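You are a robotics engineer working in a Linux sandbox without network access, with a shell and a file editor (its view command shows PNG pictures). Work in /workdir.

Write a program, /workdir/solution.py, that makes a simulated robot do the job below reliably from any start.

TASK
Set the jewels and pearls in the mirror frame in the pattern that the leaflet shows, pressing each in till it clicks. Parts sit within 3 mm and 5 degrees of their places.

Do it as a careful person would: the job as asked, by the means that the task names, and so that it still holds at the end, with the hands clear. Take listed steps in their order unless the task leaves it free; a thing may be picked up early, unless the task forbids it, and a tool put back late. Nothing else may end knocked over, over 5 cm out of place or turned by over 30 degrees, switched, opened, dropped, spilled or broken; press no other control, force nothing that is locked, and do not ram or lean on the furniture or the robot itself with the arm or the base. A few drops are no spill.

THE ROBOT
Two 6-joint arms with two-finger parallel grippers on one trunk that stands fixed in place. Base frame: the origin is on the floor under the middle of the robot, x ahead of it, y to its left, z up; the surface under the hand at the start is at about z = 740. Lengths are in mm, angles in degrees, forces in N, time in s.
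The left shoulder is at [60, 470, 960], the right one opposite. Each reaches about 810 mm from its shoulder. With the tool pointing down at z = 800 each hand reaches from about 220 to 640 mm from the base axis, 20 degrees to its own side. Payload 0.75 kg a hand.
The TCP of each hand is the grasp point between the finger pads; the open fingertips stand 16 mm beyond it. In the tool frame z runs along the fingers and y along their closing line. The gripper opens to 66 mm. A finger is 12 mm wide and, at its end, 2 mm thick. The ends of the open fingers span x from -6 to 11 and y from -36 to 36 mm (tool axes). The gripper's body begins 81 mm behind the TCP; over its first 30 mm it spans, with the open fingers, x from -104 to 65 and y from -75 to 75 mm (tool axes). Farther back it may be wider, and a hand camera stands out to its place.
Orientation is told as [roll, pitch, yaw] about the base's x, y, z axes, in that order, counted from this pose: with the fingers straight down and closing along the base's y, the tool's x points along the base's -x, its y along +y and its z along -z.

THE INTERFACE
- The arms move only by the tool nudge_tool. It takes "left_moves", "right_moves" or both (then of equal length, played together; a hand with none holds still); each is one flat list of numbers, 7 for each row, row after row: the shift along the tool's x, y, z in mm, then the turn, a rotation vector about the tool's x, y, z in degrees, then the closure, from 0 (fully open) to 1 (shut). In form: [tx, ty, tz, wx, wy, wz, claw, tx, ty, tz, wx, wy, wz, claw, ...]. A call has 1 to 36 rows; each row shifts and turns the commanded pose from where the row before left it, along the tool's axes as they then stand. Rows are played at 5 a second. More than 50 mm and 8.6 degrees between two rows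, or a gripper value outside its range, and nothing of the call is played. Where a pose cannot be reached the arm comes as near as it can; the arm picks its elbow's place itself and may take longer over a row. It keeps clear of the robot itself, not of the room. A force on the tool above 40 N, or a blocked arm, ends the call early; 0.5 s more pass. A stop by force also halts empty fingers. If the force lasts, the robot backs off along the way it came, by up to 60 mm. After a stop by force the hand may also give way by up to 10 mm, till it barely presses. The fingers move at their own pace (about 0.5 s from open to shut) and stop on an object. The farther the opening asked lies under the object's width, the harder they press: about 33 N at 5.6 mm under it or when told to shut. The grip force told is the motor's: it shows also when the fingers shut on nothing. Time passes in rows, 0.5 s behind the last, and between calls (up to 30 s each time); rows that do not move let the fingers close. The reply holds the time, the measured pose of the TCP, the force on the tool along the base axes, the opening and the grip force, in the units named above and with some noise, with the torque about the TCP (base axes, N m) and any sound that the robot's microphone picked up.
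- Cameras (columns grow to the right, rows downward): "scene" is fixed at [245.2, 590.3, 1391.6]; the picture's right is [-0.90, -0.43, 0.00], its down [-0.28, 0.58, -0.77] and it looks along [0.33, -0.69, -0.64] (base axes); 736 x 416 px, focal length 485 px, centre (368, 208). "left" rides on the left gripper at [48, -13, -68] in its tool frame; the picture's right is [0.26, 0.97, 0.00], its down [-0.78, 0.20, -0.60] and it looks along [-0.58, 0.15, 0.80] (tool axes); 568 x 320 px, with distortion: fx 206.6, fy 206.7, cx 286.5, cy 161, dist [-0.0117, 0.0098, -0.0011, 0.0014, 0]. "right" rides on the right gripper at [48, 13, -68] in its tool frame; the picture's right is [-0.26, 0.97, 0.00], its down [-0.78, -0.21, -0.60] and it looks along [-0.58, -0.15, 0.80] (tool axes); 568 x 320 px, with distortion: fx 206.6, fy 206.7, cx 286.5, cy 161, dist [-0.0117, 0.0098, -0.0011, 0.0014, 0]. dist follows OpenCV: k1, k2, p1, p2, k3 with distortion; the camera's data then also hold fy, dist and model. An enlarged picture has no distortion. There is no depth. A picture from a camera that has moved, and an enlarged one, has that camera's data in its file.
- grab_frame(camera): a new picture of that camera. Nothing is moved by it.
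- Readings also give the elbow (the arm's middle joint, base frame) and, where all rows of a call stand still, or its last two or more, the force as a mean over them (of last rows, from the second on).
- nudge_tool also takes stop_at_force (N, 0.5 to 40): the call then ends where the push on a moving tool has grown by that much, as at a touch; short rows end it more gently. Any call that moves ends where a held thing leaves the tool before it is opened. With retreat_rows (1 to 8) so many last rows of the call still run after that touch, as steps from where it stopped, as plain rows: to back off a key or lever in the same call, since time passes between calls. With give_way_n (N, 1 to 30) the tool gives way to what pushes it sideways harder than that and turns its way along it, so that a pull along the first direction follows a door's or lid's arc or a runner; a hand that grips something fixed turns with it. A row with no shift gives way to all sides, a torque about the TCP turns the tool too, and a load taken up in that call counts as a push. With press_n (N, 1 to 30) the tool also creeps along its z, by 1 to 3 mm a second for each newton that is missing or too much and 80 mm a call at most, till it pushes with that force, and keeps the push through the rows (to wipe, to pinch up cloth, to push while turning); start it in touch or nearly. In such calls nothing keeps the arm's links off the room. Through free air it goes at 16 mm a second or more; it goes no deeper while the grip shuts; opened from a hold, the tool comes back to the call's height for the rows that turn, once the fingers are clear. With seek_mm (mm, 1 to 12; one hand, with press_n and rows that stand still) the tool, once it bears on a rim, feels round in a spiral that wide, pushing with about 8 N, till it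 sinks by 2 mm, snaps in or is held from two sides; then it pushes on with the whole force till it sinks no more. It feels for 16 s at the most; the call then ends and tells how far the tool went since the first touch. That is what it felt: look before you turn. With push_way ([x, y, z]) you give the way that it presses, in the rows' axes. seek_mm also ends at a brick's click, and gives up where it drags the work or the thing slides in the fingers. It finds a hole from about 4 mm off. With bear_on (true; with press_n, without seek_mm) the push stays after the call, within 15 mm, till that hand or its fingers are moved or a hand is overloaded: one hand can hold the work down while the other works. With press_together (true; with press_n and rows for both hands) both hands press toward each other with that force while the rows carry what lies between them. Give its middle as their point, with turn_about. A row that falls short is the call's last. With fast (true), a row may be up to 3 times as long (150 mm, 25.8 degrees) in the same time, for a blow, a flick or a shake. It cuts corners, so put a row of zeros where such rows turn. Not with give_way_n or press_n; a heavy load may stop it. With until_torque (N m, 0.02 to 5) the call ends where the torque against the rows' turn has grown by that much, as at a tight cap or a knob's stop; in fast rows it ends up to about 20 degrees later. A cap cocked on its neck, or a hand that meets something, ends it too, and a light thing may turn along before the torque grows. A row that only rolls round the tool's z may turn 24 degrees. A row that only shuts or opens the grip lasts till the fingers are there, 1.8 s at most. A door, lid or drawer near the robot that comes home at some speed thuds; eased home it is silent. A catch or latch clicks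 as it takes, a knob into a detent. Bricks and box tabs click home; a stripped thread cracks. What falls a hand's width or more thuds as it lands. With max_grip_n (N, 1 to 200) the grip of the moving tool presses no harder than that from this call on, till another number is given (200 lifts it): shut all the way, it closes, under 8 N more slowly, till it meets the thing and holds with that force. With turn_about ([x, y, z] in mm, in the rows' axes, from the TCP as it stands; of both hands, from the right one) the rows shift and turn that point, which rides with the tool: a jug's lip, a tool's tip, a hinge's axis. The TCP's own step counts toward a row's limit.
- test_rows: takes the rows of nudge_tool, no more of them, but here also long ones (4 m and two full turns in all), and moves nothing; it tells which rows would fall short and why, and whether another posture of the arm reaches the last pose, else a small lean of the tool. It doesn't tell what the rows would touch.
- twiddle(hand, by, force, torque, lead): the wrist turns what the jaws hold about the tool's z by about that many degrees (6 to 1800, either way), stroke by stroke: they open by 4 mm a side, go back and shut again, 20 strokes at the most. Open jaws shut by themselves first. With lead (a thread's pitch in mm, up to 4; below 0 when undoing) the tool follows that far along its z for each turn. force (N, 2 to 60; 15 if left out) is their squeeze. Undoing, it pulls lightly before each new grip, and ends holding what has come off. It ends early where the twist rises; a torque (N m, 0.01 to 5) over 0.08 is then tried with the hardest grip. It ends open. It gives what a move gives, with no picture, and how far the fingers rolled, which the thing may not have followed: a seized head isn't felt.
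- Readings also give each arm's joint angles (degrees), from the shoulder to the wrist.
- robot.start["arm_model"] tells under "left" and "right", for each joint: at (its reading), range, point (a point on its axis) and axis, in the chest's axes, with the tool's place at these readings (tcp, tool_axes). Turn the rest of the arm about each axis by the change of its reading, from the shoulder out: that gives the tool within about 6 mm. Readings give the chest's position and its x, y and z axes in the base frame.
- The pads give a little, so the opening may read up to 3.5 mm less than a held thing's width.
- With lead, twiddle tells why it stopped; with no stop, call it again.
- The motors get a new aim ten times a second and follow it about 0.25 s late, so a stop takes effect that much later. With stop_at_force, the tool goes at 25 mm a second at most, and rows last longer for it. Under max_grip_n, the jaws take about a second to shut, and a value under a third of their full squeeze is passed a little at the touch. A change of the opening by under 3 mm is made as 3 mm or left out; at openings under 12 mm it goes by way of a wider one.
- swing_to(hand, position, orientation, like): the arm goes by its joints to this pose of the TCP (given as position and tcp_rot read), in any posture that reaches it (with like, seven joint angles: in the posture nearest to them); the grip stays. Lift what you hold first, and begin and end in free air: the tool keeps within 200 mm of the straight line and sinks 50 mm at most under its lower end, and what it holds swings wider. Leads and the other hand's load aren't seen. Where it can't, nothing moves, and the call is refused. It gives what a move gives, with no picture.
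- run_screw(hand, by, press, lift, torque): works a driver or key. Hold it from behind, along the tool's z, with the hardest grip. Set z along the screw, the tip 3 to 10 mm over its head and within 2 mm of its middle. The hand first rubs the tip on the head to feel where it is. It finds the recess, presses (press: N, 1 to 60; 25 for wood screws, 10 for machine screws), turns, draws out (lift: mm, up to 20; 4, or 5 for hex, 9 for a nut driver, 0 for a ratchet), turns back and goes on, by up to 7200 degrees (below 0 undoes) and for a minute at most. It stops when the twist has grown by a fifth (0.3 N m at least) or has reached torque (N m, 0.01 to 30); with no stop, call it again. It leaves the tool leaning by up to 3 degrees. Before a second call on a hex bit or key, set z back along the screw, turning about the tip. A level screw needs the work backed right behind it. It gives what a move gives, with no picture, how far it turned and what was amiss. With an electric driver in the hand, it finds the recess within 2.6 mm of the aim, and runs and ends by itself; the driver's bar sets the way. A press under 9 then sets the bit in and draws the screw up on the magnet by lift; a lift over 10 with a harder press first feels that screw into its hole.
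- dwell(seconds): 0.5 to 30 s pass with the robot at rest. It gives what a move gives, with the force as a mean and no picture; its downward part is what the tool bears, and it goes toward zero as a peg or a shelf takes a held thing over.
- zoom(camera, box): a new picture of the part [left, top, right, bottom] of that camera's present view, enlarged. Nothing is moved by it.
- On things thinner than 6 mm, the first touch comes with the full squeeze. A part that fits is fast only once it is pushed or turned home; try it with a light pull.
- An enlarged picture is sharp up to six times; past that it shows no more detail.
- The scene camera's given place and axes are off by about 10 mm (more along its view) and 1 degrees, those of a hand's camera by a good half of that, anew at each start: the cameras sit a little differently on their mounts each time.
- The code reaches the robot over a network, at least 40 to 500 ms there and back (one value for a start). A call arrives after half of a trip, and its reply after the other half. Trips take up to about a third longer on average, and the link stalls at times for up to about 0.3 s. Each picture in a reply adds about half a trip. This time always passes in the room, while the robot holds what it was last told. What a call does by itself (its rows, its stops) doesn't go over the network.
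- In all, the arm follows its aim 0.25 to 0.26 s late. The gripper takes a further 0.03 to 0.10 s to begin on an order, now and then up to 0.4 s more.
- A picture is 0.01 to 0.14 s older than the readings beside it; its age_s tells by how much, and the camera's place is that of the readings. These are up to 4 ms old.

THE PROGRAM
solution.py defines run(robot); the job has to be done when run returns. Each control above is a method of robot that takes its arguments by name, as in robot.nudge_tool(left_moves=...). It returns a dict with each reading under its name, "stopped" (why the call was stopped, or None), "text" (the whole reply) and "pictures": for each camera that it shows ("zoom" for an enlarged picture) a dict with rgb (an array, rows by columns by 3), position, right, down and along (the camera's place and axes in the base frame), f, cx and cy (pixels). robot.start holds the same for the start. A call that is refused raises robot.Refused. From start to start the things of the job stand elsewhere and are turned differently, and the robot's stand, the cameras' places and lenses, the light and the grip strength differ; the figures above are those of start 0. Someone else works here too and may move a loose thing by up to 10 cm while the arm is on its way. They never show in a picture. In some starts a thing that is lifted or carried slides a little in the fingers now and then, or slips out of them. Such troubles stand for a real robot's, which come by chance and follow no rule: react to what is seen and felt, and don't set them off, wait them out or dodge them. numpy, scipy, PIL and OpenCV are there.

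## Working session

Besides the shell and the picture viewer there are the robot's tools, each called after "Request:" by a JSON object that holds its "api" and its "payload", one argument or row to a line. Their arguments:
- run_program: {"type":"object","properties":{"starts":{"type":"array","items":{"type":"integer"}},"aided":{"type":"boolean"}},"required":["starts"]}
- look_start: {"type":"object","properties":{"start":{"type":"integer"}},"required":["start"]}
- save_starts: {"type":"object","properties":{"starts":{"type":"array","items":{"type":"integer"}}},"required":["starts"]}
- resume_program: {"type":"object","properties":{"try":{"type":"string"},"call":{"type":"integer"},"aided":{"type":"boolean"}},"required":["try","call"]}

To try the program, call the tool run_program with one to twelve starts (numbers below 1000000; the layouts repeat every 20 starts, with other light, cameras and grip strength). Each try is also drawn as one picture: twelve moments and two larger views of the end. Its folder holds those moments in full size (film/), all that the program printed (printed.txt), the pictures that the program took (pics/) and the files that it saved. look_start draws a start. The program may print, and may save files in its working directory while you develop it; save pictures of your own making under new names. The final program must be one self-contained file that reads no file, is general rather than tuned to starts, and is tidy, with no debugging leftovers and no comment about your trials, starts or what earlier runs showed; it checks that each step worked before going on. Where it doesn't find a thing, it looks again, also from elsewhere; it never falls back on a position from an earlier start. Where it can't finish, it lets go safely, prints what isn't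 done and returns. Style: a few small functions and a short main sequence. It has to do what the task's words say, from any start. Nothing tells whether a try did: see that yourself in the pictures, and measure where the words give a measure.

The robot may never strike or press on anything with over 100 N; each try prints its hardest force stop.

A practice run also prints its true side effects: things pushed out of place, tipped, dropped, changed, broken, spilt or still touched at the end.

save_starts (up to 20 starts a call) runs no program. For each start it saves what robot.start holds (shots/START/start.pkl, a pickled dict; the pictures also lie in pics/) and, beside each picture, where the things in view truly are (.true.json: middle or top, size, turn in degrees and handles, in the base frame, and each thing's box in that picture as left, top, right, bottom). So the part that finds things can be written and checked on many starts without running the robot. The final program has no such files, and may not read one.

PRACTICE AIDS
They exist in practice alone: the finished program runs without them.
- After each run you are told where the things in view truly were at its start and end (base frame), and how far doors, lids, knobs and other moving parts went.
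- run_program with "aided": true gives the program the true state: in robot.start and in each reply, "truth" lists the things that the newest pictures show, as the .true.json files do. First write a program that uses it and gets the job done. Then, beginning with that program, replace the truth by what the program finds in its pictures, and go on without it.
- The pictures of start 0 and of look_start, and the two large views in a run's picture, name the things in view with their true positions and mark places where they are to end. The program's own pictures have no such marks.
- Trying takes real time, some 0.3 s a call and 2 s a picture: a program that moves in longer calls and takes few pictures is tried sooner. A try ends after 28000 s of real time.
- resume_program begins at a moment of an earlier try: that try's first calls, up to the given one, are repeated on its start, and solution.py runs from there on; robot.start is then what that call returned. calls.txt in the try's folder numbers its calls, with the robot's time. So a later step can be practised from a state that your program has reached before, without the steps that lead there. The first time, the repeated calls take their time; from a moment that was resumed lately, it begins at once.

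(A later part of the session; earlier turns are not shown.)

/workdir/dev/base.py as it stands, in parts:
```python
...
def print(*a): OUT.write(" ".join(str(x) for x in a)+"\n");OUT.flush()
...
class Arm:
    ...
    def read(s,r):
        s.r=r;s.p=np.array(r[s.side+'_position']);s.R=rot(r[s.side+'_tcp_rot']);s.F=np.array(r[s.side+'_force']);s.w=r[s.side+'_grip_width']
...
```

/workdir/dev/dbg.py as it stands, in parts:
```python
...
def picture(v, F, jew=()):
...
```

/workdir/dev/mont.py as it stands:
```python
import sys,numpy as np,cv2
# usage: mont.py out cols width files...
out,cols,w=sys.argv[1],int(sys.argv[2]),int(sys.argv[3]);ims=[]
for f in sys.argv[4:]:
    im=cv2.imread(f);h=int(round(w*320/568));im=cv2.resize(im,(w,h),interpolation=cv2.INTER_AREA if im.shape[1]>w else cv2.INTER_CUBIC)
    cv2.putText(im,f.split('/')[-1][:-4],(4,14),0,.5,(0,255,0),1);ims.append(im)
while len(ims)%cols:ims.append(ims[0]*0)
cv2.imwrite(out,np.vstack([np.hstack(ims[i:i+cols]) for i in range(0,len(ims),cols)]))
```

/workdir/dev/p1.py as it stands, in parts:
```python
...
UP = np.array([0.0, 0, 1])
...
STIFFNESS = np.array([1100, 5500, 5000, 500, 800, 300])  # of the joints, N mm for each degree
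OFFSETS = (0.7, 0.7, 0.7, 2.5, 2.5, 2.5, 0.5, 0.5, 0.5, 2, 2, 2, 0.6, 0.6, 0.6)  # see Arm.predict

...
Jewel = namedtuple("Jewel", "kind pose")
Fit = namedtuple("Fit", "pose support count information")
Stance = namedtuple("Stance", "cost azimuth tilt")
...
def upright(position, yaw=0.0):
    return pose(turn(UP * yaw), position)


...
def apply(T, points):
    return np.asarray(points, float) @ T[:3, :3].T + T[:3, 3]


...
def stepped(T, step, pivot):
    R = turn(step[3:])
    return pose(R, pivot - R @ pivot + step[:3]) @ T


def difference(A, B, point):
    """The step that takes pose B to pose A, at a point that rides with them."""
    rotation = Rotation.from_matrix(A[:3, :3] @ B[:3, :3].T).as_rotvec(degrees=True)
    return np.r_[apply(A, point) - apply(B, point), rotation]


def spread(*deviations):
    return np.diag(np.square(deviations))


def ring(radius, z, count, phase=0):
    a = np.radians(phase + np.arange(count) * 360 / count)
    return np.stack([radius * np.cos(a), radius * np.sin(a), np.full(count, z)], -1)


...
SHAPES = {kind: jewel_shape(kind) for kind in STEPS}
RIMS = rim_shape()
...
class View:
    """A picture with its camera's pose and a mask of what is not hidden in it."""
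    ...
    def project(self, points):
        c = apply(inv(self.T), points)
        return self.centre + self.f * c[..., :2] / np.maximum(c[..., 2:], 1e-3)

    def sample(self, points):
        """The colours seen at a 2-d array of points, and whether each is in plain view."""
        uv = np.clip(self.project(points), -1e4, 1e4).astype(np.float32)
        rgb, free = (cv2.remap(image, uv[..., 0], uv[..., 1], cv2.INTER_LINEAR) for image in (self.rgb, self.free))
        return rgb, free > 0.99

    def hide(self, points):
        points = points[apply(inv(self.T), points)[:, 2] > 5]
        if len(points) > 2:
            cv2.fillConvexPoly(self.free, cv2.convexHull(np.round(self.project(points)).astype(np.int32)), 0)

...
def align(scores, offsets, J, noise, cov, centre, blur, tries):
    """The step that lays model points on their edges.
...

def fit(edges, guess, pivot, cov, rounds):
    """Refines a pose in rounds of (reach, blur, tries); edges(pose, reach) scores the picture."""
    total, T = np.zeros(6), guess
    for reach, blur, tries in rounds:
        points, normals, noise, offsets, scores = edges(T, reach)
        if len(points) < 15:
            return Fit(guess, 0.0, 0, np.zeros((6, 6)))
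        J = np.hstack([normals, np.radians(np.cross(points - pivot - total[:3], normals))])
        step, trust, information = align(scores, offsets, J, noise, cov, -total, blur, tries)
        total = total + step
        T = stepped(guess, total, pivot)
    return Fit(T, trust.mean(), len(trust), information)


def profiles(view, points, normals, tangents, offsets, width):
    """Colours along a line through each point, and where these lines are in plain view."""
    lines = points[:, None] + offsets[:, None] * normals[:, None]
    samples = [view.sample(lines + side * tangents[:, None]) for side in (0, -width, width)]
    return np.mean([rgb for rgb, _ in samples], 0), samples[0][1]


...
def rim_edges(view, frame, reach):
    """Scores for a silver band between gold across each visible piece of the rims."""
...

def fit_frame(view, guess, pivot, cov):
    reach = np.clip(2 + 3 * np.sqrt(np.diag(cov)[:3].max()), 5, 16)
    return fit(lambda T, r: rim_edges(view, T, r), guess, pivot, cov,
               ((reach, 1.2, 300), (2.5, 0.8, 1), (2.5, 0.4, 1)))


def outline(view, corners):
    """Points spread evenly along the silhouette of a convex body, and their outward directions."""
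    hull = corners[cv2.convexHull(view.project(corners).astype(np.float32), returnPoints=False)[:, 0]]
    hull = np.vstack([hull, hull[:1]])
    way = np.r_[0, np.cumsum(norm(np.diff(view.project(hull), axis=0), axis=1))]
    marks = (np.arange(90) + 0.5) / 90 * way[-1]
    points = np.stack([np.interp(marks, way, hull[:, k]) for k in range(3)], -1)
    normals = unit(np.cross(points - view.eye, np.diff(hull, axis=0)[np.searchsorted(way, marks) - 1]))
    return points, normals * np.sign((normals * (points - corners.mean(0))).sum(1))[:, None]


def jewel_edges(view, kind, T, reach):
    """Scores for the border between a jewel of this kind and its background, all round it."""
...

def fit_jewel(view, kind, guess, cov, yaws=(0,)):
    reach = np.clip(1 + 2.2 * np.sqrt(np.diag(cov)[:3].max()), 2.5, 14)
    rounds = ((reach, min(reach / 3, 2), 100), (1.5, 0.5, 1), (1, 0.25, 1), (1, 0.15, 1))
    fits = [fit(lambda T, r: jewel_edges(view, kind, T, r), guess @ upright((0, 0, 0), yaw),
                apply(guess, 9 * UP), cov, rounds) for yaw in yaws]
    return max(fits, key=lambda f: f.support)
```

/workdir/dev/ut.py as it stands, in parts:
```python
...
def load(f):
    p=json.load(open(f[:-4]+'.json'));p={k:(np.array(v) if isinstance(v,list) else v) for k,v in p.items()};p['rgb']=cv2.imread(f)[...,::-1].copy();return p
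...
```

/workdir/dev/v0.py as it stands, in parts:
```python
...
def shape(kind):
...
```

View /workdir/tmp/a.png

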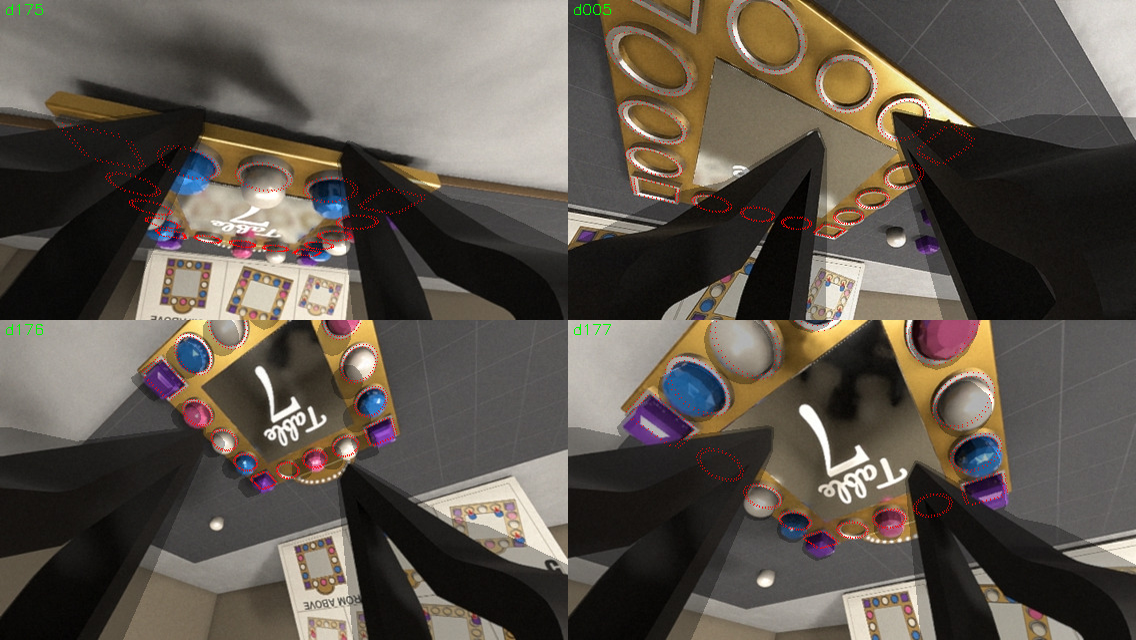

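```bash
cd /workdir && grep -v '^\.' runs/010_start3/out.txt | awk '/===== right blue/{c=1} c' | cut -c1-160 | head -40; grep -v '^\.' runs/010_start3/out.txt | grep '^   frame' | awk '{print $(NF-1)}' | tr '\n' ' '; echo; grep -v '^\.' runs/010_start0/out.txt | grep '^   frame' | awk '{print $(NF-1)}' | tr '\n' ' '; echo;  grep -v '^\.' runs/010_start3/out.txt | awk '/===== left pearl .623/{c=1} c' | cut -c1-160 | head -34
```

```text
===== right blue [ 550.  -229.3] (1, -2)
   jewel [ 556.2 -229.8  749.4] [ 6.2 -0.5  1.5  0.   0.  -4.6] 0.66 in hand [19.   2.4 71.7] d151
take blue 20.53 (0 az26 t14) (0 az38 t14)
   jewel [ 556.3 -229.6  749.7] [ 0.1  0.2  0.2 -0.  -0.   0. ] 0.66 in hand [17.  -3.2 50.9] d152
   miss [ -0.6  -3.9 -29.7  -0.6   1.5   0.1]
   jewel [ 556.9 -229.5  749.1] [ 0.6  0.1 -0.6  0.1  0.1  0. ] 0.60 in hand [ 6.5 -0.5 23.7] d153
   miss [ 0.6 -0.3 -0.7  0.3  0.2  0.1]
   jewel [ 558.2 -229.1  748.9] [ 1.3  0.4 -0.2 -0.1 -0.   0.1] 0.62 in hand [ 6.4 -0.1 23.4] d154
   jewel [563.  -83.4 777.6] [ 0.3  0.2 -0.3 -0.1 -0.  -0.2] 0.37 in hand [ 6.1 -0.1 23.9] d155
   frame [-0.7 -0.3 -0.2 -0.   0.1 -0.2] 38 0.50 d156
   frame [-0.7 -0.3 -0.2 -0.   0.1 -0.2] 36 0.52 d157
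   find_frame 0.20
   find_frame 0.20
   find_frame 0.20
   find_frame 0.36
   find_frame 0.20
END [(-2, -1), (-2, 1), (1, -2), (1, 2), (2, -1), (2, 0)] [512.5  -2.5 762.    4. ] [('purp', 424, 62, 769, -175, 0), ('pear', 514, -92, 770, -74, 0), ('pink', 
0.49 0.50 0.32 0.25 0.42 0.46 0.51 0.53 0.45 0.51 0.48 0.44 0.51 0.47 0.47 0.22 0.34 0.32 0.30 0.33 0.25 0.58 0.53 0.36 0.48 0.48 0.54 0.64 0.62 0.58 0.38 0.56 0.55 0.54 0.57 0.55 0.52 0.58 0.59 0.60 0.59 0.56 0.58 0.50 0.52 0.50 0.60 0.55 0.60 0.53 0.53 0.57 0.50 0.51 0.58 0.51 0.58 0.50 0.58 0.48 0.49 0.58 0.59 0.50 0.52 
0.49 0.50 0.49 0.49 0.52 0.44 0.47 0.52 0.45 0.47 0.52 0.43 0.46 0.57 0.58 0.31 0.59 0.58 0.53 0.51 0.54 0.54 0.57 0.49 0.51 0.48 0.50 0.50 0.51 0.50 0.54 0.51 0.53 0.56 0.52 0.54 0.52 0.53 0.45 0.60 0.55 0.56 0.59 0.57 0.53 0.51 0.53 0.56 0.50 0.56 0.55 0.53 0.51 0.49 0.50 
===== left pearl [623.5 162.5] (2, 1)
   jewel [622.2 161.1 750. ] [-1.2 -1.4 -2.9  0.1 -0.1  1.2] 0.52 in hand [29.1 -1.5 57.5] d090
take pearl 69.66 (0 az-29 t30) (10 az-39 t30)
   jewel [622.  160.6 750.1] [-0.2 -0.5  0.2  0.1 -0.1 -0.1] 0.50 in hand [18.6 -2.  36.5] d091
   miss [ -1.5  -1.4 -16.8   0.1  -0.2  -0.2]
   jewel [621.5 160.3 750.3] [-0.5 -0.3  0.2 -0.1 -0.1 -0.1] 0.48 in hand [ 9.1  0.  21.8] d092
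   miss [ 0.2 -0.   0.7 -0.2 -0.1 -0. ]
   jewel [621.8 160.4 750.8] [ 0.3  0.2  0.4 -0.  -0.1 -0.3] 0.49 in hand [ 9.1 -0.1 21.6] d093
   jewel [595.8  36.  772.7] [-0.3  0.1  0.2 -0.1 -0.1  0. ] 0.52 in hand [ 9.3 -0.1 21.3] d094
   frame [-2.1  2.3  0.9  0.3 -0.1  0.9] 52 0.56 d095
   foot [ 1.8 -1.4  9.5] [0.2 0.2] 75.36 grip height [-0.9  0.6  5.5]
   jewel [592.4  37.1 767. ] [-0.1  0.1  0.3 -0.  -0.2 -0.1] 0.40 in hand [ 9.2 -0.1 21.1] d096
   frame [ 0.2  0.2  0.8 -0.1 -0.1  0.1] 33 0.58 d097
   frame [ 0.   0.1  0.7 -0.1 -0.1  0.4] 39 0.50 d098
   find_frame 0.24
   frame [-2.5  0.3 -0.4 -1.3 -2.3  0.2] 201 0.52 d099
   frame [ 2.9 -1.4  0.4 -0.2 -0.5 -0. ] 151 0.50 d100
   jewel [590.7  37.2 767.1] [ 0.  -0.1  0.  -0.  -0.1 -0. ] 0.42 in hand [ 9.2 -0.1 21.1] d101
   frame [ 0.6  1.4  0.1 -0.  -0.   0.2] 31 0.60 d102
   frame [ 0.4  1.5  0.2  0.1 -0.1  0.5] 44 0.55 d103
   foot [-0.5 -1.1  5. ] [0.2 0.1] 74.87 grip height [-0.9  0.6  5.2]
   jewel [591.7  37.9 770.3] [ 0.  -0.1 -0.  -0.2 -0.   0. ] 0.53 in hand [ 9.1 -0.2 21.1] d104
   frame [ 0.2  0.2  0.3  0.1 -0.  -0.2] 38 0.60 d105
   frame [ 0.1  0.3  0.4  0.  -0.  -0.2] 49 0.53 d106
   foot [ 0.7 -0.6  8. ] [-0.2  0.3] 75.02 grip height [-0.9  0.7  5.3]
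   pressed True [('pear', 586, 32, 770, -102, 0)]
RESULT (2, 1) True True [('pear', 586, 32, 770, -102, 0)]
===== left pearl [558.2 223.2] (-2, 0)
   jewel [554.8 220.1 748.4] [-3.4 -3.1 -4.5 -0.1 -0.2  4.2] 0.54 in hand [15.5 -1.7 73.7] d107
take pearl 10.34 (0 az-27 t8) (0 az-52 t8)
   jewel [555.8 219.6 745.2] [ 1.  -0.5 -3.1 -0.4 -0.3 -0.4] 0.34 in hand [ 9.4 -1.6 53.9] d108
   miss [ -0.6  -1.7 -31.3   0.1   0.2   0.3]
   jewel [553.8 220.6 748.1] [-2.   1.1  2.9  0.1  0.1 -0.2] 0.49 in hand [ 7.   0.5 19.5] d109
   miss [-2.1  1.6  3.1  0.4  0.2 -0. ]
```

```bash
cd /workdir && python3 dev/mont.py tmp/a.png 2 568 runs/010_start3/d156.jpg runs/010_start3/d157.jpg runs/010_start3/d097.jpg runs/010_start3/d108.jpg runs/010_start3/d003.jpg runs/010_start3/d004.jpg; ls runs/010_start3/pics | tail -12;  grep -v '^\.' runs/010_start3/out.txt | grep '^   frame' | head -22 | cut -c1-100
```

```text
621_zoom.json
621_zoom.png
623_scene.json
623_scene.png
625_zoom.json
625_zoom.png
627_scene.json
627_scene.png
628_scene.json
628_scene.png
629_zoom.json
629_zoom.png
   frame [-2.1 -9.   2.1  0.2  2.7  3.1] 260 0.49 d001
   frame [-2.6  0.6  2.6 -0.2 -0.1  0. ] 202 0.50 d002
   frame [-24.  -10.7 -10.3  -3.2  -3.3  -1.2] 288 0.32 d003
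   frame [ 1.6  2.9  1.9  0.6 -0.  -0.7] 213 0.25 d004
   frame [12.6  4.2  2.8  0.3  3.1  1.6] 253 0.42 d005
   frame [-1.7  1.4  0.4  0.2  0.6 -0.9] 234 0.46 d006
   frame [-0.6  0.4  1.8 -0.6  1.1 -0.6] 246 0.51 d007
   frame [ 58.4 -20.1  -0.3  -1.5   1.1   0.3] 253 0.53 d008
   frame [2.6 3.3 0.6 0.1 0.1 0.2] 191 0.45 d009
   frame [-0.5 -1.2  1.2 -0.5  0.7 -0.1] 233 0.51 d010
   frame [ 6.3  2.4  1.3 -1.8  1.7 -0.1] 245 0.48 d011
   frame [-3.2 -1.5  0.9 -0.2  0.4  0.3] 203 0.44 d012
   frame [-1.8 -2.1  1.8 -0.5  0.5  0. ] 254 0.51 d013
   frame [ 1.4 -1.9  0.4 -0.8 -0.1  0.6] 244 0.47 d014
   frame [-0.  -0.7  0.4 -0.3  0.1  0.2] 206 0.47 d015
   frame [-6.5 -0.4 -4.3 -0.3  0.7  0.9] 68 0.22 d022
   frame [-7.5 -2.5 -5.1 -0.1  0.7  1.3] 63 0.34 d023
   frame [-3.5  1.8 -1.9 -0.6  0.4  1.7] 65 0.32 d025
   frame [-2.4  1.6 -1.2 -0.3  0.6  1. ] 67 0.30 d027
   frame [-2.8  2.  -0.9 -0.2  0.7  1. ] 69 0.33 d029
   frame [-2.   1.1 -2.1 -0.2  0.5  0.8] 68 0.25 d031
   frame [-7.8  2.8  3.3 -0.4 -0.7  1.6] 102 0.58 d032
```

View /workdir/tmp/a.png

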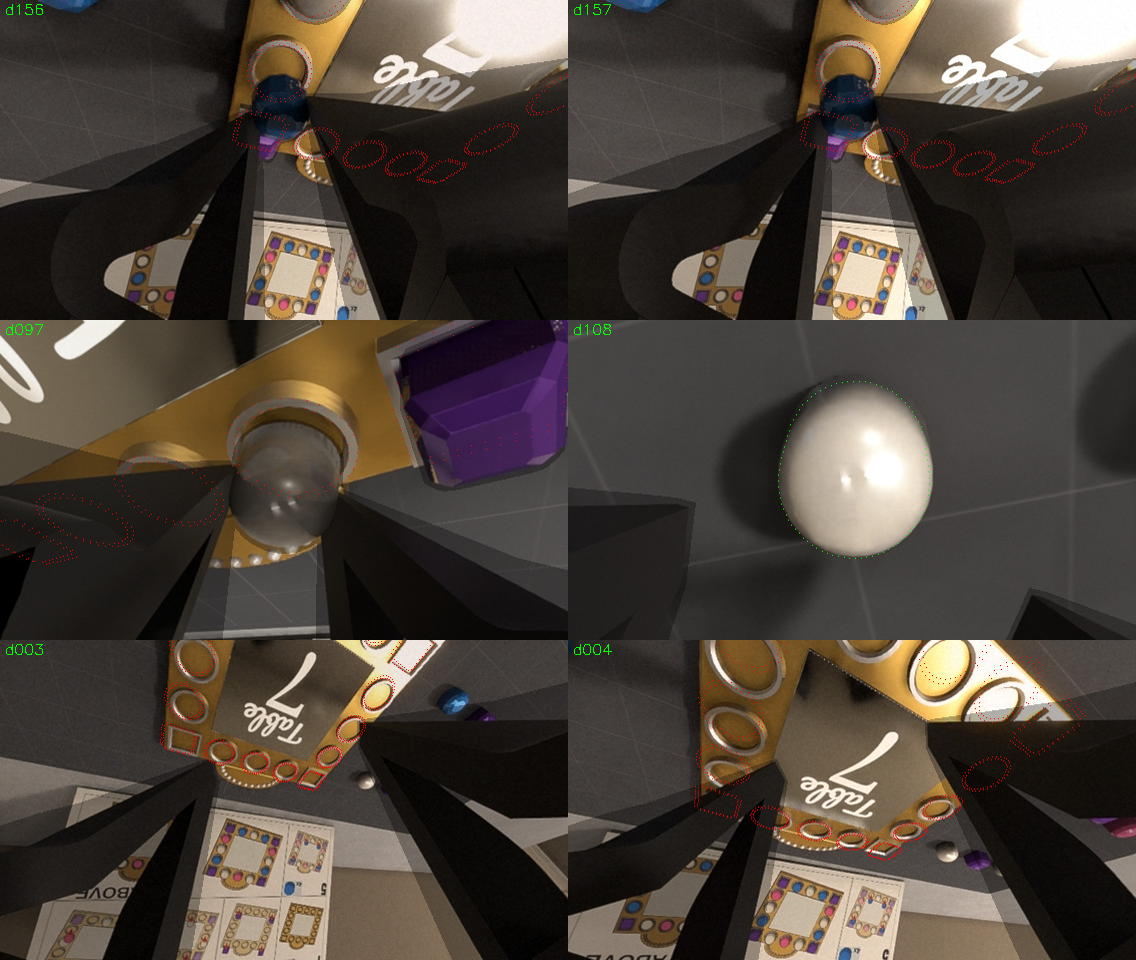

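```bash
cd /workdir && python3 dev/mont.py tmp/a.png 2 568 runs/010_start3/d022.jpg runs/010_start3/d023.jpg runs/010_start3/d029.jpg runs/010_start3/d032.jpg;  grep -v '^\.' runs/010_start3/out.txt | awk '/===== left purple .622/{c=1} c' | cut -c1-140 | head -36 | tail -30
```

```text
   miss [ 0.4  0.1 -0.3 -0.  -0.2  0.1]
   jewel [618.2 210.3 752. ] [ 0.1 -0.5 -0.8 -1.1  0.3  0.5] 0.56 in hand [11.2 -0.  23.2] d020
   jewel [607.6  66.2 779.3] [ 0.8  0.2 -0.2 -0.   0.7 -1.5] 0.51 in hand [10.6  0.2 23.9] d021
   frame [-6.5 -0.4 -4.3 -0.3  0.7  0.9] 68 0.22 d022
   frame [-7.5 -2.5 -5.1 -0.1  0.7  1.3] 63 0.34 d023
   foot [11.1  3.8 17.6] [ 0.3 -0.4] 87.77 grip height [-2.2 -0.4  8.2]
   jewel [601.9  66.3 769. ] [ 0.2  0.1 -0.2  0.3  0.2 -0.5] 0.51 in hand [10.6  0.3 24.2] d024
   frame [-3.5  1.8 -1.9 -0.6  0.4  1.7] 65 0.32 d025
   foot [ 4.4 -0.4  3.9] [-0.  -0.8] 88.02 grip height [-2.5 -0.5  8.4]
   jewel [598.3  67.7 771.2] [ 0.2 -0.  -0.  -0.4  0.2  0.4] 0.52 in hand [10.4  0.3 24.3] d026
   frame [-2.4  1.6 -1.2 -0.3  0.6  1. ] 67 0.30 d027
   foot [1.1 0.2 5.4] [0.1 0.5] 0.09 grip height [-2.7 -0.5  8.4]
   jewel [597.3  66.9 771.6] [-0.1 -0.   0.1 -0.2  0.2  0.1] 0.55 in hand [10.5  0.2 24.3] d028
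   frame [-2.8  2.  -0.9 -0.2  0.7  1. ] 69 0.33 d029
   foot [ 1.  -1.4  5.5] [-0.   0.3] 89.61 grip height [-2.7 -0.5  8.3]
   jewel [596.9  67.5 770.6] [-0.2 -0.1  0.1 -0.   0.2 -0.2] 0.53 in hand [10.5  0.2 24. ] d030
   frame [-2.   1.1 -2.1 -0.2  0.5  0.8] 68 0.25 d031
   frame [-7.8  2.8  3.3 -0.4 -0.7  1.6] 102 0.58 d032
   foot [ 5.6 -2.3 -0. ] [ 1.7 -0.4] 88.88 grip height [-2.5 -0.5  8.2]
   jewel [591.5  70.1 775.6] [ 0.1 -0.1  0.  -0.6  0.2  0.1] 0.59 in hand [10.5  0.1 24. ] d033
   frame [-0.1 -0.6  3.1 -0.3 -0.5  0.2] 68 0.53 d034
   foot [1.  0.  5.3] [0.3 0.9] 89.90 grip height [-2.6 -0.4  8.2]
   pressed True [('purp', 584, 72, 769, -84, 0)]
RESULT (2, 2) True True [('purp', 584, 72, 769, -84, 0)]
===== left purple [556.9 160.4] (-2, -2)
   jewel [558.7 152.5 756.2] [ 1.8 -7.9  3.3  0.1  0.  -0.9] 0.67 in hand [34.6 -1.9 67.3] d035
take purple 75.79 (2 az-2 t32) (8 az-88 t32)
   jewel [556.9 153.2 755.6] [-1.9  0.6 -0.7 -0.3 -0.1 -0.2] 0.64 in hand [26.  -2.1 40.1] d036
   miss [ -4.2  -2.1 -23.7   0.3   0.1   0.2]
   jewel [557.3 152.8 754.8] [ 0.4 -0.3 -0.8 -0.1  0.2 -0.1] 0.56 in hand [10.8 -0.2 23. ] d037
```

View /workdir/tmp/a.png

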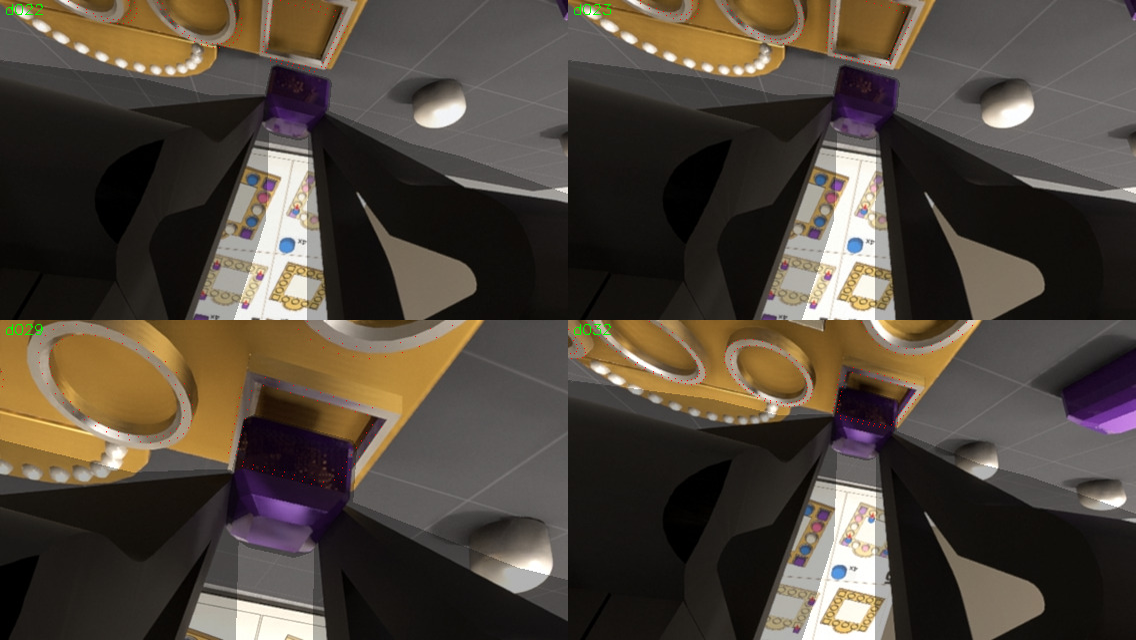

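```bash
cd /workdir && cat > dev/off.py <<'EOF'
# offline helpers: load code + stored fits
import pickle,sys,numpy as np,os,glob,time
os.chdir('/workdir/tmp')
exec(open('/workdir/dev/p1.py').read()+open('/workdir/dev/p2.py').read())
def note(*a): pass
np.set_printoptions(precision=1,suppress=True,linewidth=200,legacy='1.25')
def fits(folder):
    for f in sorted(glob.glob(f'/workdir/runs/{folder}/fits*.pkl')):
        for e in pickle.load(open(f,'rb')): yield e
def mkview(e):
    rgb=cv2.imdecode(e['png'],1)
    v=View(dict(rgb=rgb,f=e['f'],cx=e['centre'][0]+.5,cy=e['centre'][1]+.5),e['T'])
    v.free=np.unpackbits(e['free'])[:rgb.shape[0]*rgb.shape[1]].reshape(rgb.shape[:2]).astype(np.float32); v.tool=e['tool']
    return v
def draw(v,F,jew=(),name='a.png'):
    im=(v.raw*(0.7+0.3*v.free[...,None])).astype(np.uint8)
    pts=[(u,(255,0,0)) for o in (-1,1) for u in v.project(apply(F,RIMS[0]+o*RIMS[1]))] if F is not None else []
    for k,T in jew: pts+=[(u,(0,255,0)) for u in v.project(outline(v,apply(T,SHAPES[k]))[0])]
    for u,c in pts:
        u=np.round(u).astype(int)
        if 0<=u[0]<im.shape[1] and 0<=u[1]<im.shape[0]: im[u[1],u[0]]=c
    cv2.imwrite(name,im[...,::-1])
EOF
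cat > dev/t8.py <<'EOF'
exec(open('/workdir/dev/off.py').read())
import __main__
rng=np.random.default_rng(1)
for folder in ('010_start3','010_start0'):
  for e in fits(folder):
    if e['name']!='frame': continue
    if e['out'][1]>0.42 and e['n']%5: continue
    v=mkview(e); guess,pivot,cov=e['args']; t=time.time()
    res=[]
    wide=cov+spread(6,6,4,1,1,1.5)
    for k in range(14):
        st=stepped(guess,np.linalg.cholesky(wide)@rng.standard_normal(6),pivot)
        f=fit(lambda T,r: rim_edges(v,T,r),st,pivot,wide,((10,1.2,100),(5,1,20),(2.5,.8,1),(2.5,.4,1)))
        res.append(f)
    res.sort(key=lambda f:-f.support)
    p=apply(inv(guess),pivot); b=res[0]
    ok=[norm(difference(f.pose,b.pose,p)[:3])<2.5 for f in res]
    wrong=[(round(f.support,2),f.count) for f,o in zip(res,ok) if not o][:2]
    print(folder[-1],e['n'],'was %.2f'%e['out'][1],e['out'][2],'now %.2f'%b.support,b.count,'hits',sum(ok),'moved',difference(b.pose,e['out'][0],p)[:3],'wrong',wrong,'%.1fs'%(time.time()-t))
EOF
python3 dev/t8.py
```

```text
3 3 was 0.32 288 now 0.51 265 hits 4 moved [ 3.7  3.2 -1.9] wrong [(0.25, 288), (0.21, 309)] 0.4s
3 4 was 0.25 213 now 0.43 216 hits 3 moved [12.9  3.6 -4.1] wrong [(0.35, 222), (0.34, 213)] 0.3s
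3 5 was 0.42 253 now 0.50 250 hits 3 moved [ 1.4  0.4 -2.1] wrong [(0.4, 260), (0.39, 262)] 0.4s
3 10 was 0.51 233 now 0.53 232 hits 8 moved [0.2 0.3 0. ] wrong [(0.41, 237), (0.41, 237)] 0.3s
3 15 was 0.47 206 now 0.48 198 hits 9 moved [0.7 1.4 0.4] wrong [(0.45, 204), (0.4, 205)] 0.3s
3 22 was 0.22 68 now 0.50 60 hits 2 moved [-5.9 -1.3  3.5] wrong [(0.28, 59), (0.24, 68)] 0.2s
3 23 was 0.34 63 now 0.48 60 hits 2 moved [-5.   0.6  4.8] wrong [(0.33, 48), (0.3, 54)] 0.2s
3 25 was 0.32 65 now 0.53 64 hits 6 moved [-3.9  0.3  3.9] wrong [(0.42, 64), (0.33, 67)] 0.1s
3 27 was 0.30 67 now 0.55 66 hits 6 moved [-4.3  0.3  4. ] wrong [(0.21, 63), (0.21, 48)] 0.1s
3 29 was 0.33 69 now 0.54 69 hits 8 moved [-4.5  0.1  4.1] wrong [(0.43, 68), (0.19, 51)] 0.1s
3 31 was 0.25 68 now 0.57 65 hits 6 moved [-5.8  1.9  5.4] wrong [(0.34, 69), (0.26, 62)] 0.1s
3 41 was 0.36 150 now 0.39 146 hits 1 moved [ 3.2 -2.1  2.2] wrong [(0.38, 154), (0.37, 148)] 0.2s
3 45 was 0.48 82 now 0.50 82 hits 7 moved [-0.  -0.6 -0.7] wrong [(0.31, 81), (0.3, 78)] 0.2s
3 65 was 0.38 114 now 0.51 123 hits 7 moved [ 1.7 -0.1  1.5] wrong [(0.34, 114), (0.26, 113)] 0.2s
3 75 was 0.55 59 now 0.55 59 hits 10 moved [-0.2  0.1  0.5] wrong [(0.33, 69), (0.18, 46)] 0.1s
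3 85 was 0.59 49 now 0.60 48 hits 8 moved [-0.3 -0.2  1.4] wrong [(0.4, 43), (0.36, 40)] 0.1s
3 95 was 0.56 52 now 0.56 53 hits 5 moved [-0.3  0.1  0.2] wrong [(0.43, 69), (0.42, 69)] 0.1s
3 100 was 0.50 151 now 0.51 151 hits 8 moved [-0.4  0.4  0. ] wrong [(0.44, 154), (0.3, 158)] 0.3s
3 105 was 0.60 38 now 0.59 38 hits 11 moved [-0.   0.1  0.1] wrong [(0.1, 51), (0.07, 24)] 0.1s
3 115 was 0.57 38 now 0.58 38 hits 10 moved [-0.2  0.   0.1] wrong [(0.14, 36), (0.14, 41)] 0.1s
3 125 was 0.51 82 now 0.52 81 hits 10 moved [-0.2 -0.   0.5] wrong [(0.49, 83), (0.42, 94)] 0.2s
3 130 was 0.58 40 now 0.59 40 hits 11 moved [-0.  -0.   0.1] wrong [(0.17, 40), (0.16, 42)] 0.1s
3 150 was 0.59 43 now 0.60 42 hits 9 moved [-0.1  0.2  0.5] wrong [(0.3, 55), (0.16, 46)] 0.1s
0 5 was 0.52 264 now 0.53 266 hits 12 moved [-0.4 -0.6  0.7] wrong [(0.32, 267), (0.17, 255)] 0.4s
0 10 was 0.47 268 now 0.47 269 hits 11 moved [-0.4 -0.3 -0.2] wrong [(0.37, 279), (0.35, 269)] 0.4s
0 34 was 0.31 119 now 0.55 130 hits 1 moved [1.8 1.3 1.6] wrong [(0.41, 128), (0.27, 132)] 0.2s
0 45 was 0.53 153 now 0.53 152 hits 5 moved [-0.2 -0.3 -0.1] wrong [(0.42, 167), (0.42, 168)] 0.3s
0 55 was 0.54 175 now 0.54 176 hits 6 moved [-0.   0.  -0.5] wrong [(0.4, 188), (0.34, 199)] 0.3s
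0 65 was 0.49 139 now 0.49 139 hits 8 moved [ 0.1 -0.3 -0.3] wrong [(0.45, 154), (0.45, 154)] 0.2s
0 75 was 0.50 102 now 0.50 99 hits 8 moved [ 0.2 -0.   0.1] wrong [(0.41, 118), (0.4, 120)] 0.2s
0 90 was 0.51 48 now 0.57 44 hits 11 moved [-0.2  0.3  0.8] wrong [(0.24, 45), (0.14, 53)] 0.1s
0 115 was 0.52 145 now 0.52 147 hits 10 moved [-0.  -0.  -0.1] wrong [(0.36, 152), (0.2, 151)] 0.2s
0 135 was 0.45 93 now 0.46 94 hits 9 moved [ 0.1 -0.1 -1. ] wrong [(0.29, 99), (0.29, 101)] 0.2s
0 145 was 0.56 65 now 0.56 63 hits 9 moved [-0.2 -0.3  0.3] wrong [(0.48, 78), (0.37, 62)] 0.2s
0 155 was 0.53 66 now 0.54 65 hits 10 moved [-0.2  0.2  0.4] wrong [(0.5, 67), (0.2, 63)] 0.2s
0 165 was 0.56 60 now 0.56 58 hits 11 moved [-0.  -0.  -0.1] wrong [(0.16, 54), (0.14, 54)] 0.1s
0 180 was 0.50 141 now 0.50 145 hits 4 moved [ 0.3 -0.1 -0.1] wrong [(0.45, 141), (0.24, 138)] 0.2s
```

```bash
cd /workdir && python3 - <<'EOF'
import re
p=open('dev/p1.py').read()
old=p[p.index('def fit(edges, guess'):p.index('def profiles(')]
new='''def refine(edges, guess, pivot, cov, rounds, total):
    """Improves a step from the guess in rounds of (reach, blur, tries); edges(pose, reach) scores the picture."""
    for reach, blur, tries in rounds:
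        points, normals, noise, offsets, scores = edges(stepped(guess, total, pivot), reach)
        if len(points) < 15:
            return Fit(0.0, guess, 0 * total, None)
        J = np.hstack([normals, np.radians(np.cross(points - pivot - total[:3], normals))])
        step, trust, information = align(scores, offsets, J, noise, cov, -total, blur, tries)
        total = total + step
    support = trust.sum() / max(len(trust), 28) - 0.015 * np.log1p(total @ inv(cov) @ total)
    return Fit(support, stepped(guess, total, pivot), total, information)


def fit(edges, guess, pivot, cov, rounds, scatter, count):
    """The best of many refinements: from the guess, from steps scattered round it, and from near the best."""
    jumps = np.random.default_rng(0).standard_normal((count, 6)) @ np.linalg.cholesky(cov + scatter).T
    best = refine(edges, guess, pivot, cov, rounds, np.zeros(6))
    for k, jump in enumerate(jumps):
        first = jump if k < count / 2 else best.step + 0.35 * jump
        best = max(best, refine(edges, guess, pivot, cov, rounds, first), key=lambda f: f.support)
    return best


'''
p=p.replace(old,new)
p=p.replace('Fit = namedtuple("Fit", "pose support count information")','Fit = namedtuple("Fit", "support pose step information")')
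old=p[p.index('def fit_frame('):p.index('def outline(')]
new='''def fit_frame(view, guess, pivot, cov):
    rounds = ((9, 1.2, 60), (4, 1, 15), (2.5, 0.8, 1), (2.5, 0.4, 1))
    return fit(lambda T, reach: rim_edges(view, T, reach), guess, pivot, cov, rounds, spread(6, 6, 4, 1, 1, 1.5), 40)


'''
p=p.replace(old,new)
old=p[p.index('def fit_jewel('):]
new='''def fit_jewel(view, kind, guess, cov, yaws=(0,)):
    reach = np.clip(1 + 2.2 * np.sqrt(cov[0, 0]), 3, 10)
    rounds = ((reach, min(reach / 3, 2), 50), (1.5, 0.5, 1), (1, 0.25, 1), (1, 0.15, 1))
    fits = [fit(lambda T, r: jewel_edges(view, kind, T, r), guess @ upright((0, 0, 0), yaw),
                apply(guess, 9 * UP), cov, rounds, spread(2, 2, 2, 1, 1, 1), 12) for yaw in yaws]
    return max(fits, key=lambda f: f.support)
'''
p=p.replace(old,new)
p=p.replace('''OFFSETS = (''','''FRICTION = np.array([0.1, 0.85, 0.5, 0.15, 0.15, 0.15])  # degrees by which each joint trails
OFFSETS = (''')
p=p.replace('''    def hide(self, points):''','''    def shows(self, place):
        """Whether a jewel standing there would be in plain view."""
        steep = norm(place[:2] - self.eye[:2]) < 2.7 * (self.eye[2] - place[2])
        return steep and self.sample(place + np.array([ring(14, 0, 8), ring(14, 20, 8)]))[1].all()

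    def hide(self, points):''')
open('dev/p1.py','w').write(p)
EOF
cat > dev/t8.py <<'EOF'
exec(open('/workdir/dev/off.py').read())
for folder in ('010_start3','010_start0'):
  out=[];t=time.time()
  for e in fits(folder):
    v=mkview(e)
    if e['name']=='frame':
        guess,pivot,cov=e['args']
        b=fit_frame(v,guess,pivot,cov+spread(2,2,1.5,.5,.5,.5)); p=apply(inv(guess),pivot)
    else:
        b=fit_jewel(v,*e['args']); p=(0,0,0)
    d=difference(b.pose,e['out'][0],p)
    out.append((e['name'],b.support))
    if norm(d[:3])>1.5 or b.support<(.42 if e['name']=='frame' else .33): print(folder[-1],e['name'],e['args'][0] if e['name']=='jewel' else '',e['n'],'was %.2f'%e['out'][1],'now %.2f'%b.support,'moved',d)
  for n in('frame','jewel'): print(n,np.percentile([s*100 for k,s in out if k==n],[0,5,25,50,75]))
  print(time.time()-t,len(out))
EOF
python3 dev/t8.py
```

```text
3 frame  3 was 0.32 now 0.46 moved [ 3.8  3.1 -1.9 -2.   5.   0.5]
3 frame  4 was 0.25 now 0.38 moved [12.4  2.5 -0.1 -0.9  1.9  1.1]
3 frame  5 was 0.42 now 0.49 moved [ 1.5  0.4 -2.2 -1.9  0.7 -1.2]
3 jewel purple 17 was 0.40 now 0.69 moved [-2.3 -0.1 -0.7 -0.4  0.   0.1]
3 frame  22 was 0.22 now 0.48 moved [-6.1 -1.3  3.4 -0.5 -0.5  1.7]
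3 frame  23 was 0.34 now 0.48 moved [-5.1  0.8  4.2 -0.5 -0.6  1.4]
3 frame  25 was 0.32 now 0.50 moved [-3.9  0.3  3.9 -0.1 -1.3  0.2]
3 frame  27 was 0.30 now 0.50 moved [-4.1  0.4  3.8 -0.2 -1.3  0.2]
3 frame  29 was 0.33 now 0.49 moved [-4.2  0.2  3.8 -0.2 -1.4  0.2]
3 frame  31 was 0.25 now 0.30 moved [-1.8  1.6  1.6 -0.1  0.   0.2]
3 frame  41 was 0.36 now 0.46 moved [ 2.  -2.9  1.4 -0.2 -1.1  0.6]
3 frame  65 was 0.38 now 0.49 moved [ 1.8 -0.2  1.2  0.6  0.1 -0.4]
3 jewel pearl 82 was 0.25 now 0.25 moved [ 0.5 -0.  -0.5 -0.1 -0.2  0.1]
3 jewel pearl 108 was 0.34 now 0.52 moved [-1.8  0.8  2.9  0.3  0.2  0.2]
3 jewel pearl 117 was 0.14 now 0.48 moved [ 2.6 -2.4 -5.5 -0.  -0.2  2.2]
3 jewel pearl 119 was 0.38 now 0.54 moved [-2.3  0.8  4.2 -0.   0.3  4.1]
3 jewel pearl 121 was 0.34 now 0.32 moved [ 0.  0. -0.  0. -0.  0.]
3 jewel pearl 122 was 0.36 now 0.51 moved [-1.5  0.1  1.8 -0.5  0.5  0. ]
3 jewel pearl 124 was 0.38 now 0.43 moved [-2.   1.   2.8  0.3  0.8  0. ]
3 frame  146 was 0.49 now 0.52 moved [-0.3  0.1  1.9  0.4  0.2 -0.8]
frame [30.2 44.4 49.1 52.1 57.7]
jewel [25.3 36.5 47.4 52.8 59.4]
53.56882047653198 155
0 frame  1 was 0.49 now 0.48 moved [ 0.6 -0.6 -2.9  1.2 -1.2  0.4]
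0 frame  34 was 0.31 now 0.54 moved [ 1.7  1.4  1.6 -0.1 -0.2  0.8]
0 jewel pearl 58 was 0.12 now 0.12 moved [-0.  -0.1 -0.3 -0.   0.  -2.6]
0 jewel pearl 92 was 0.38 now 0.49 moved [-1.5  0.8  2.2  0.6  0.1 -0.2]
0 jewel pearl 100 was 0.17 now 0.45 moved [-3.7 -1.9  1.6  0.2  0.1 -0.7]
0 jewel pearl 102 was 0.18 now 0.46 moved [-6.4 -2.7 -0.3  0.1  0.  -4.1]
0 jewel pearl 104 was 0.12 now 0.44 moved [-12.8  -4.3  -1.    0.1   0.    1. ]
0 jewel pearl 106 was 0.18 now 0.44 moved [-6.  -2.8 -0.4 -0.   0.  -3.6]
0 jewel pearl 108 was 0.19 now 0.45 moved [-6.1 -2.5 -0.3  0.1 -0.  -3.7]
0 jewel blue 146 was 0.31 now 0.30 moved [-0. -0.  0. -0. -0. -0.]
0 jewel blue 156 was 0.32 now 0.32 moved [0. 0. 0. 0. 0. 0.]
0 jewel blue 162 was 0.29 now 0.29 moved [-0.  0. -0. -0.  0. -0.]
frame [43.1 45.3 49.6 52.  56.1]
jewel [11.7 34.4 46.2 52.1 59. ]
60.19567823410034 164
```

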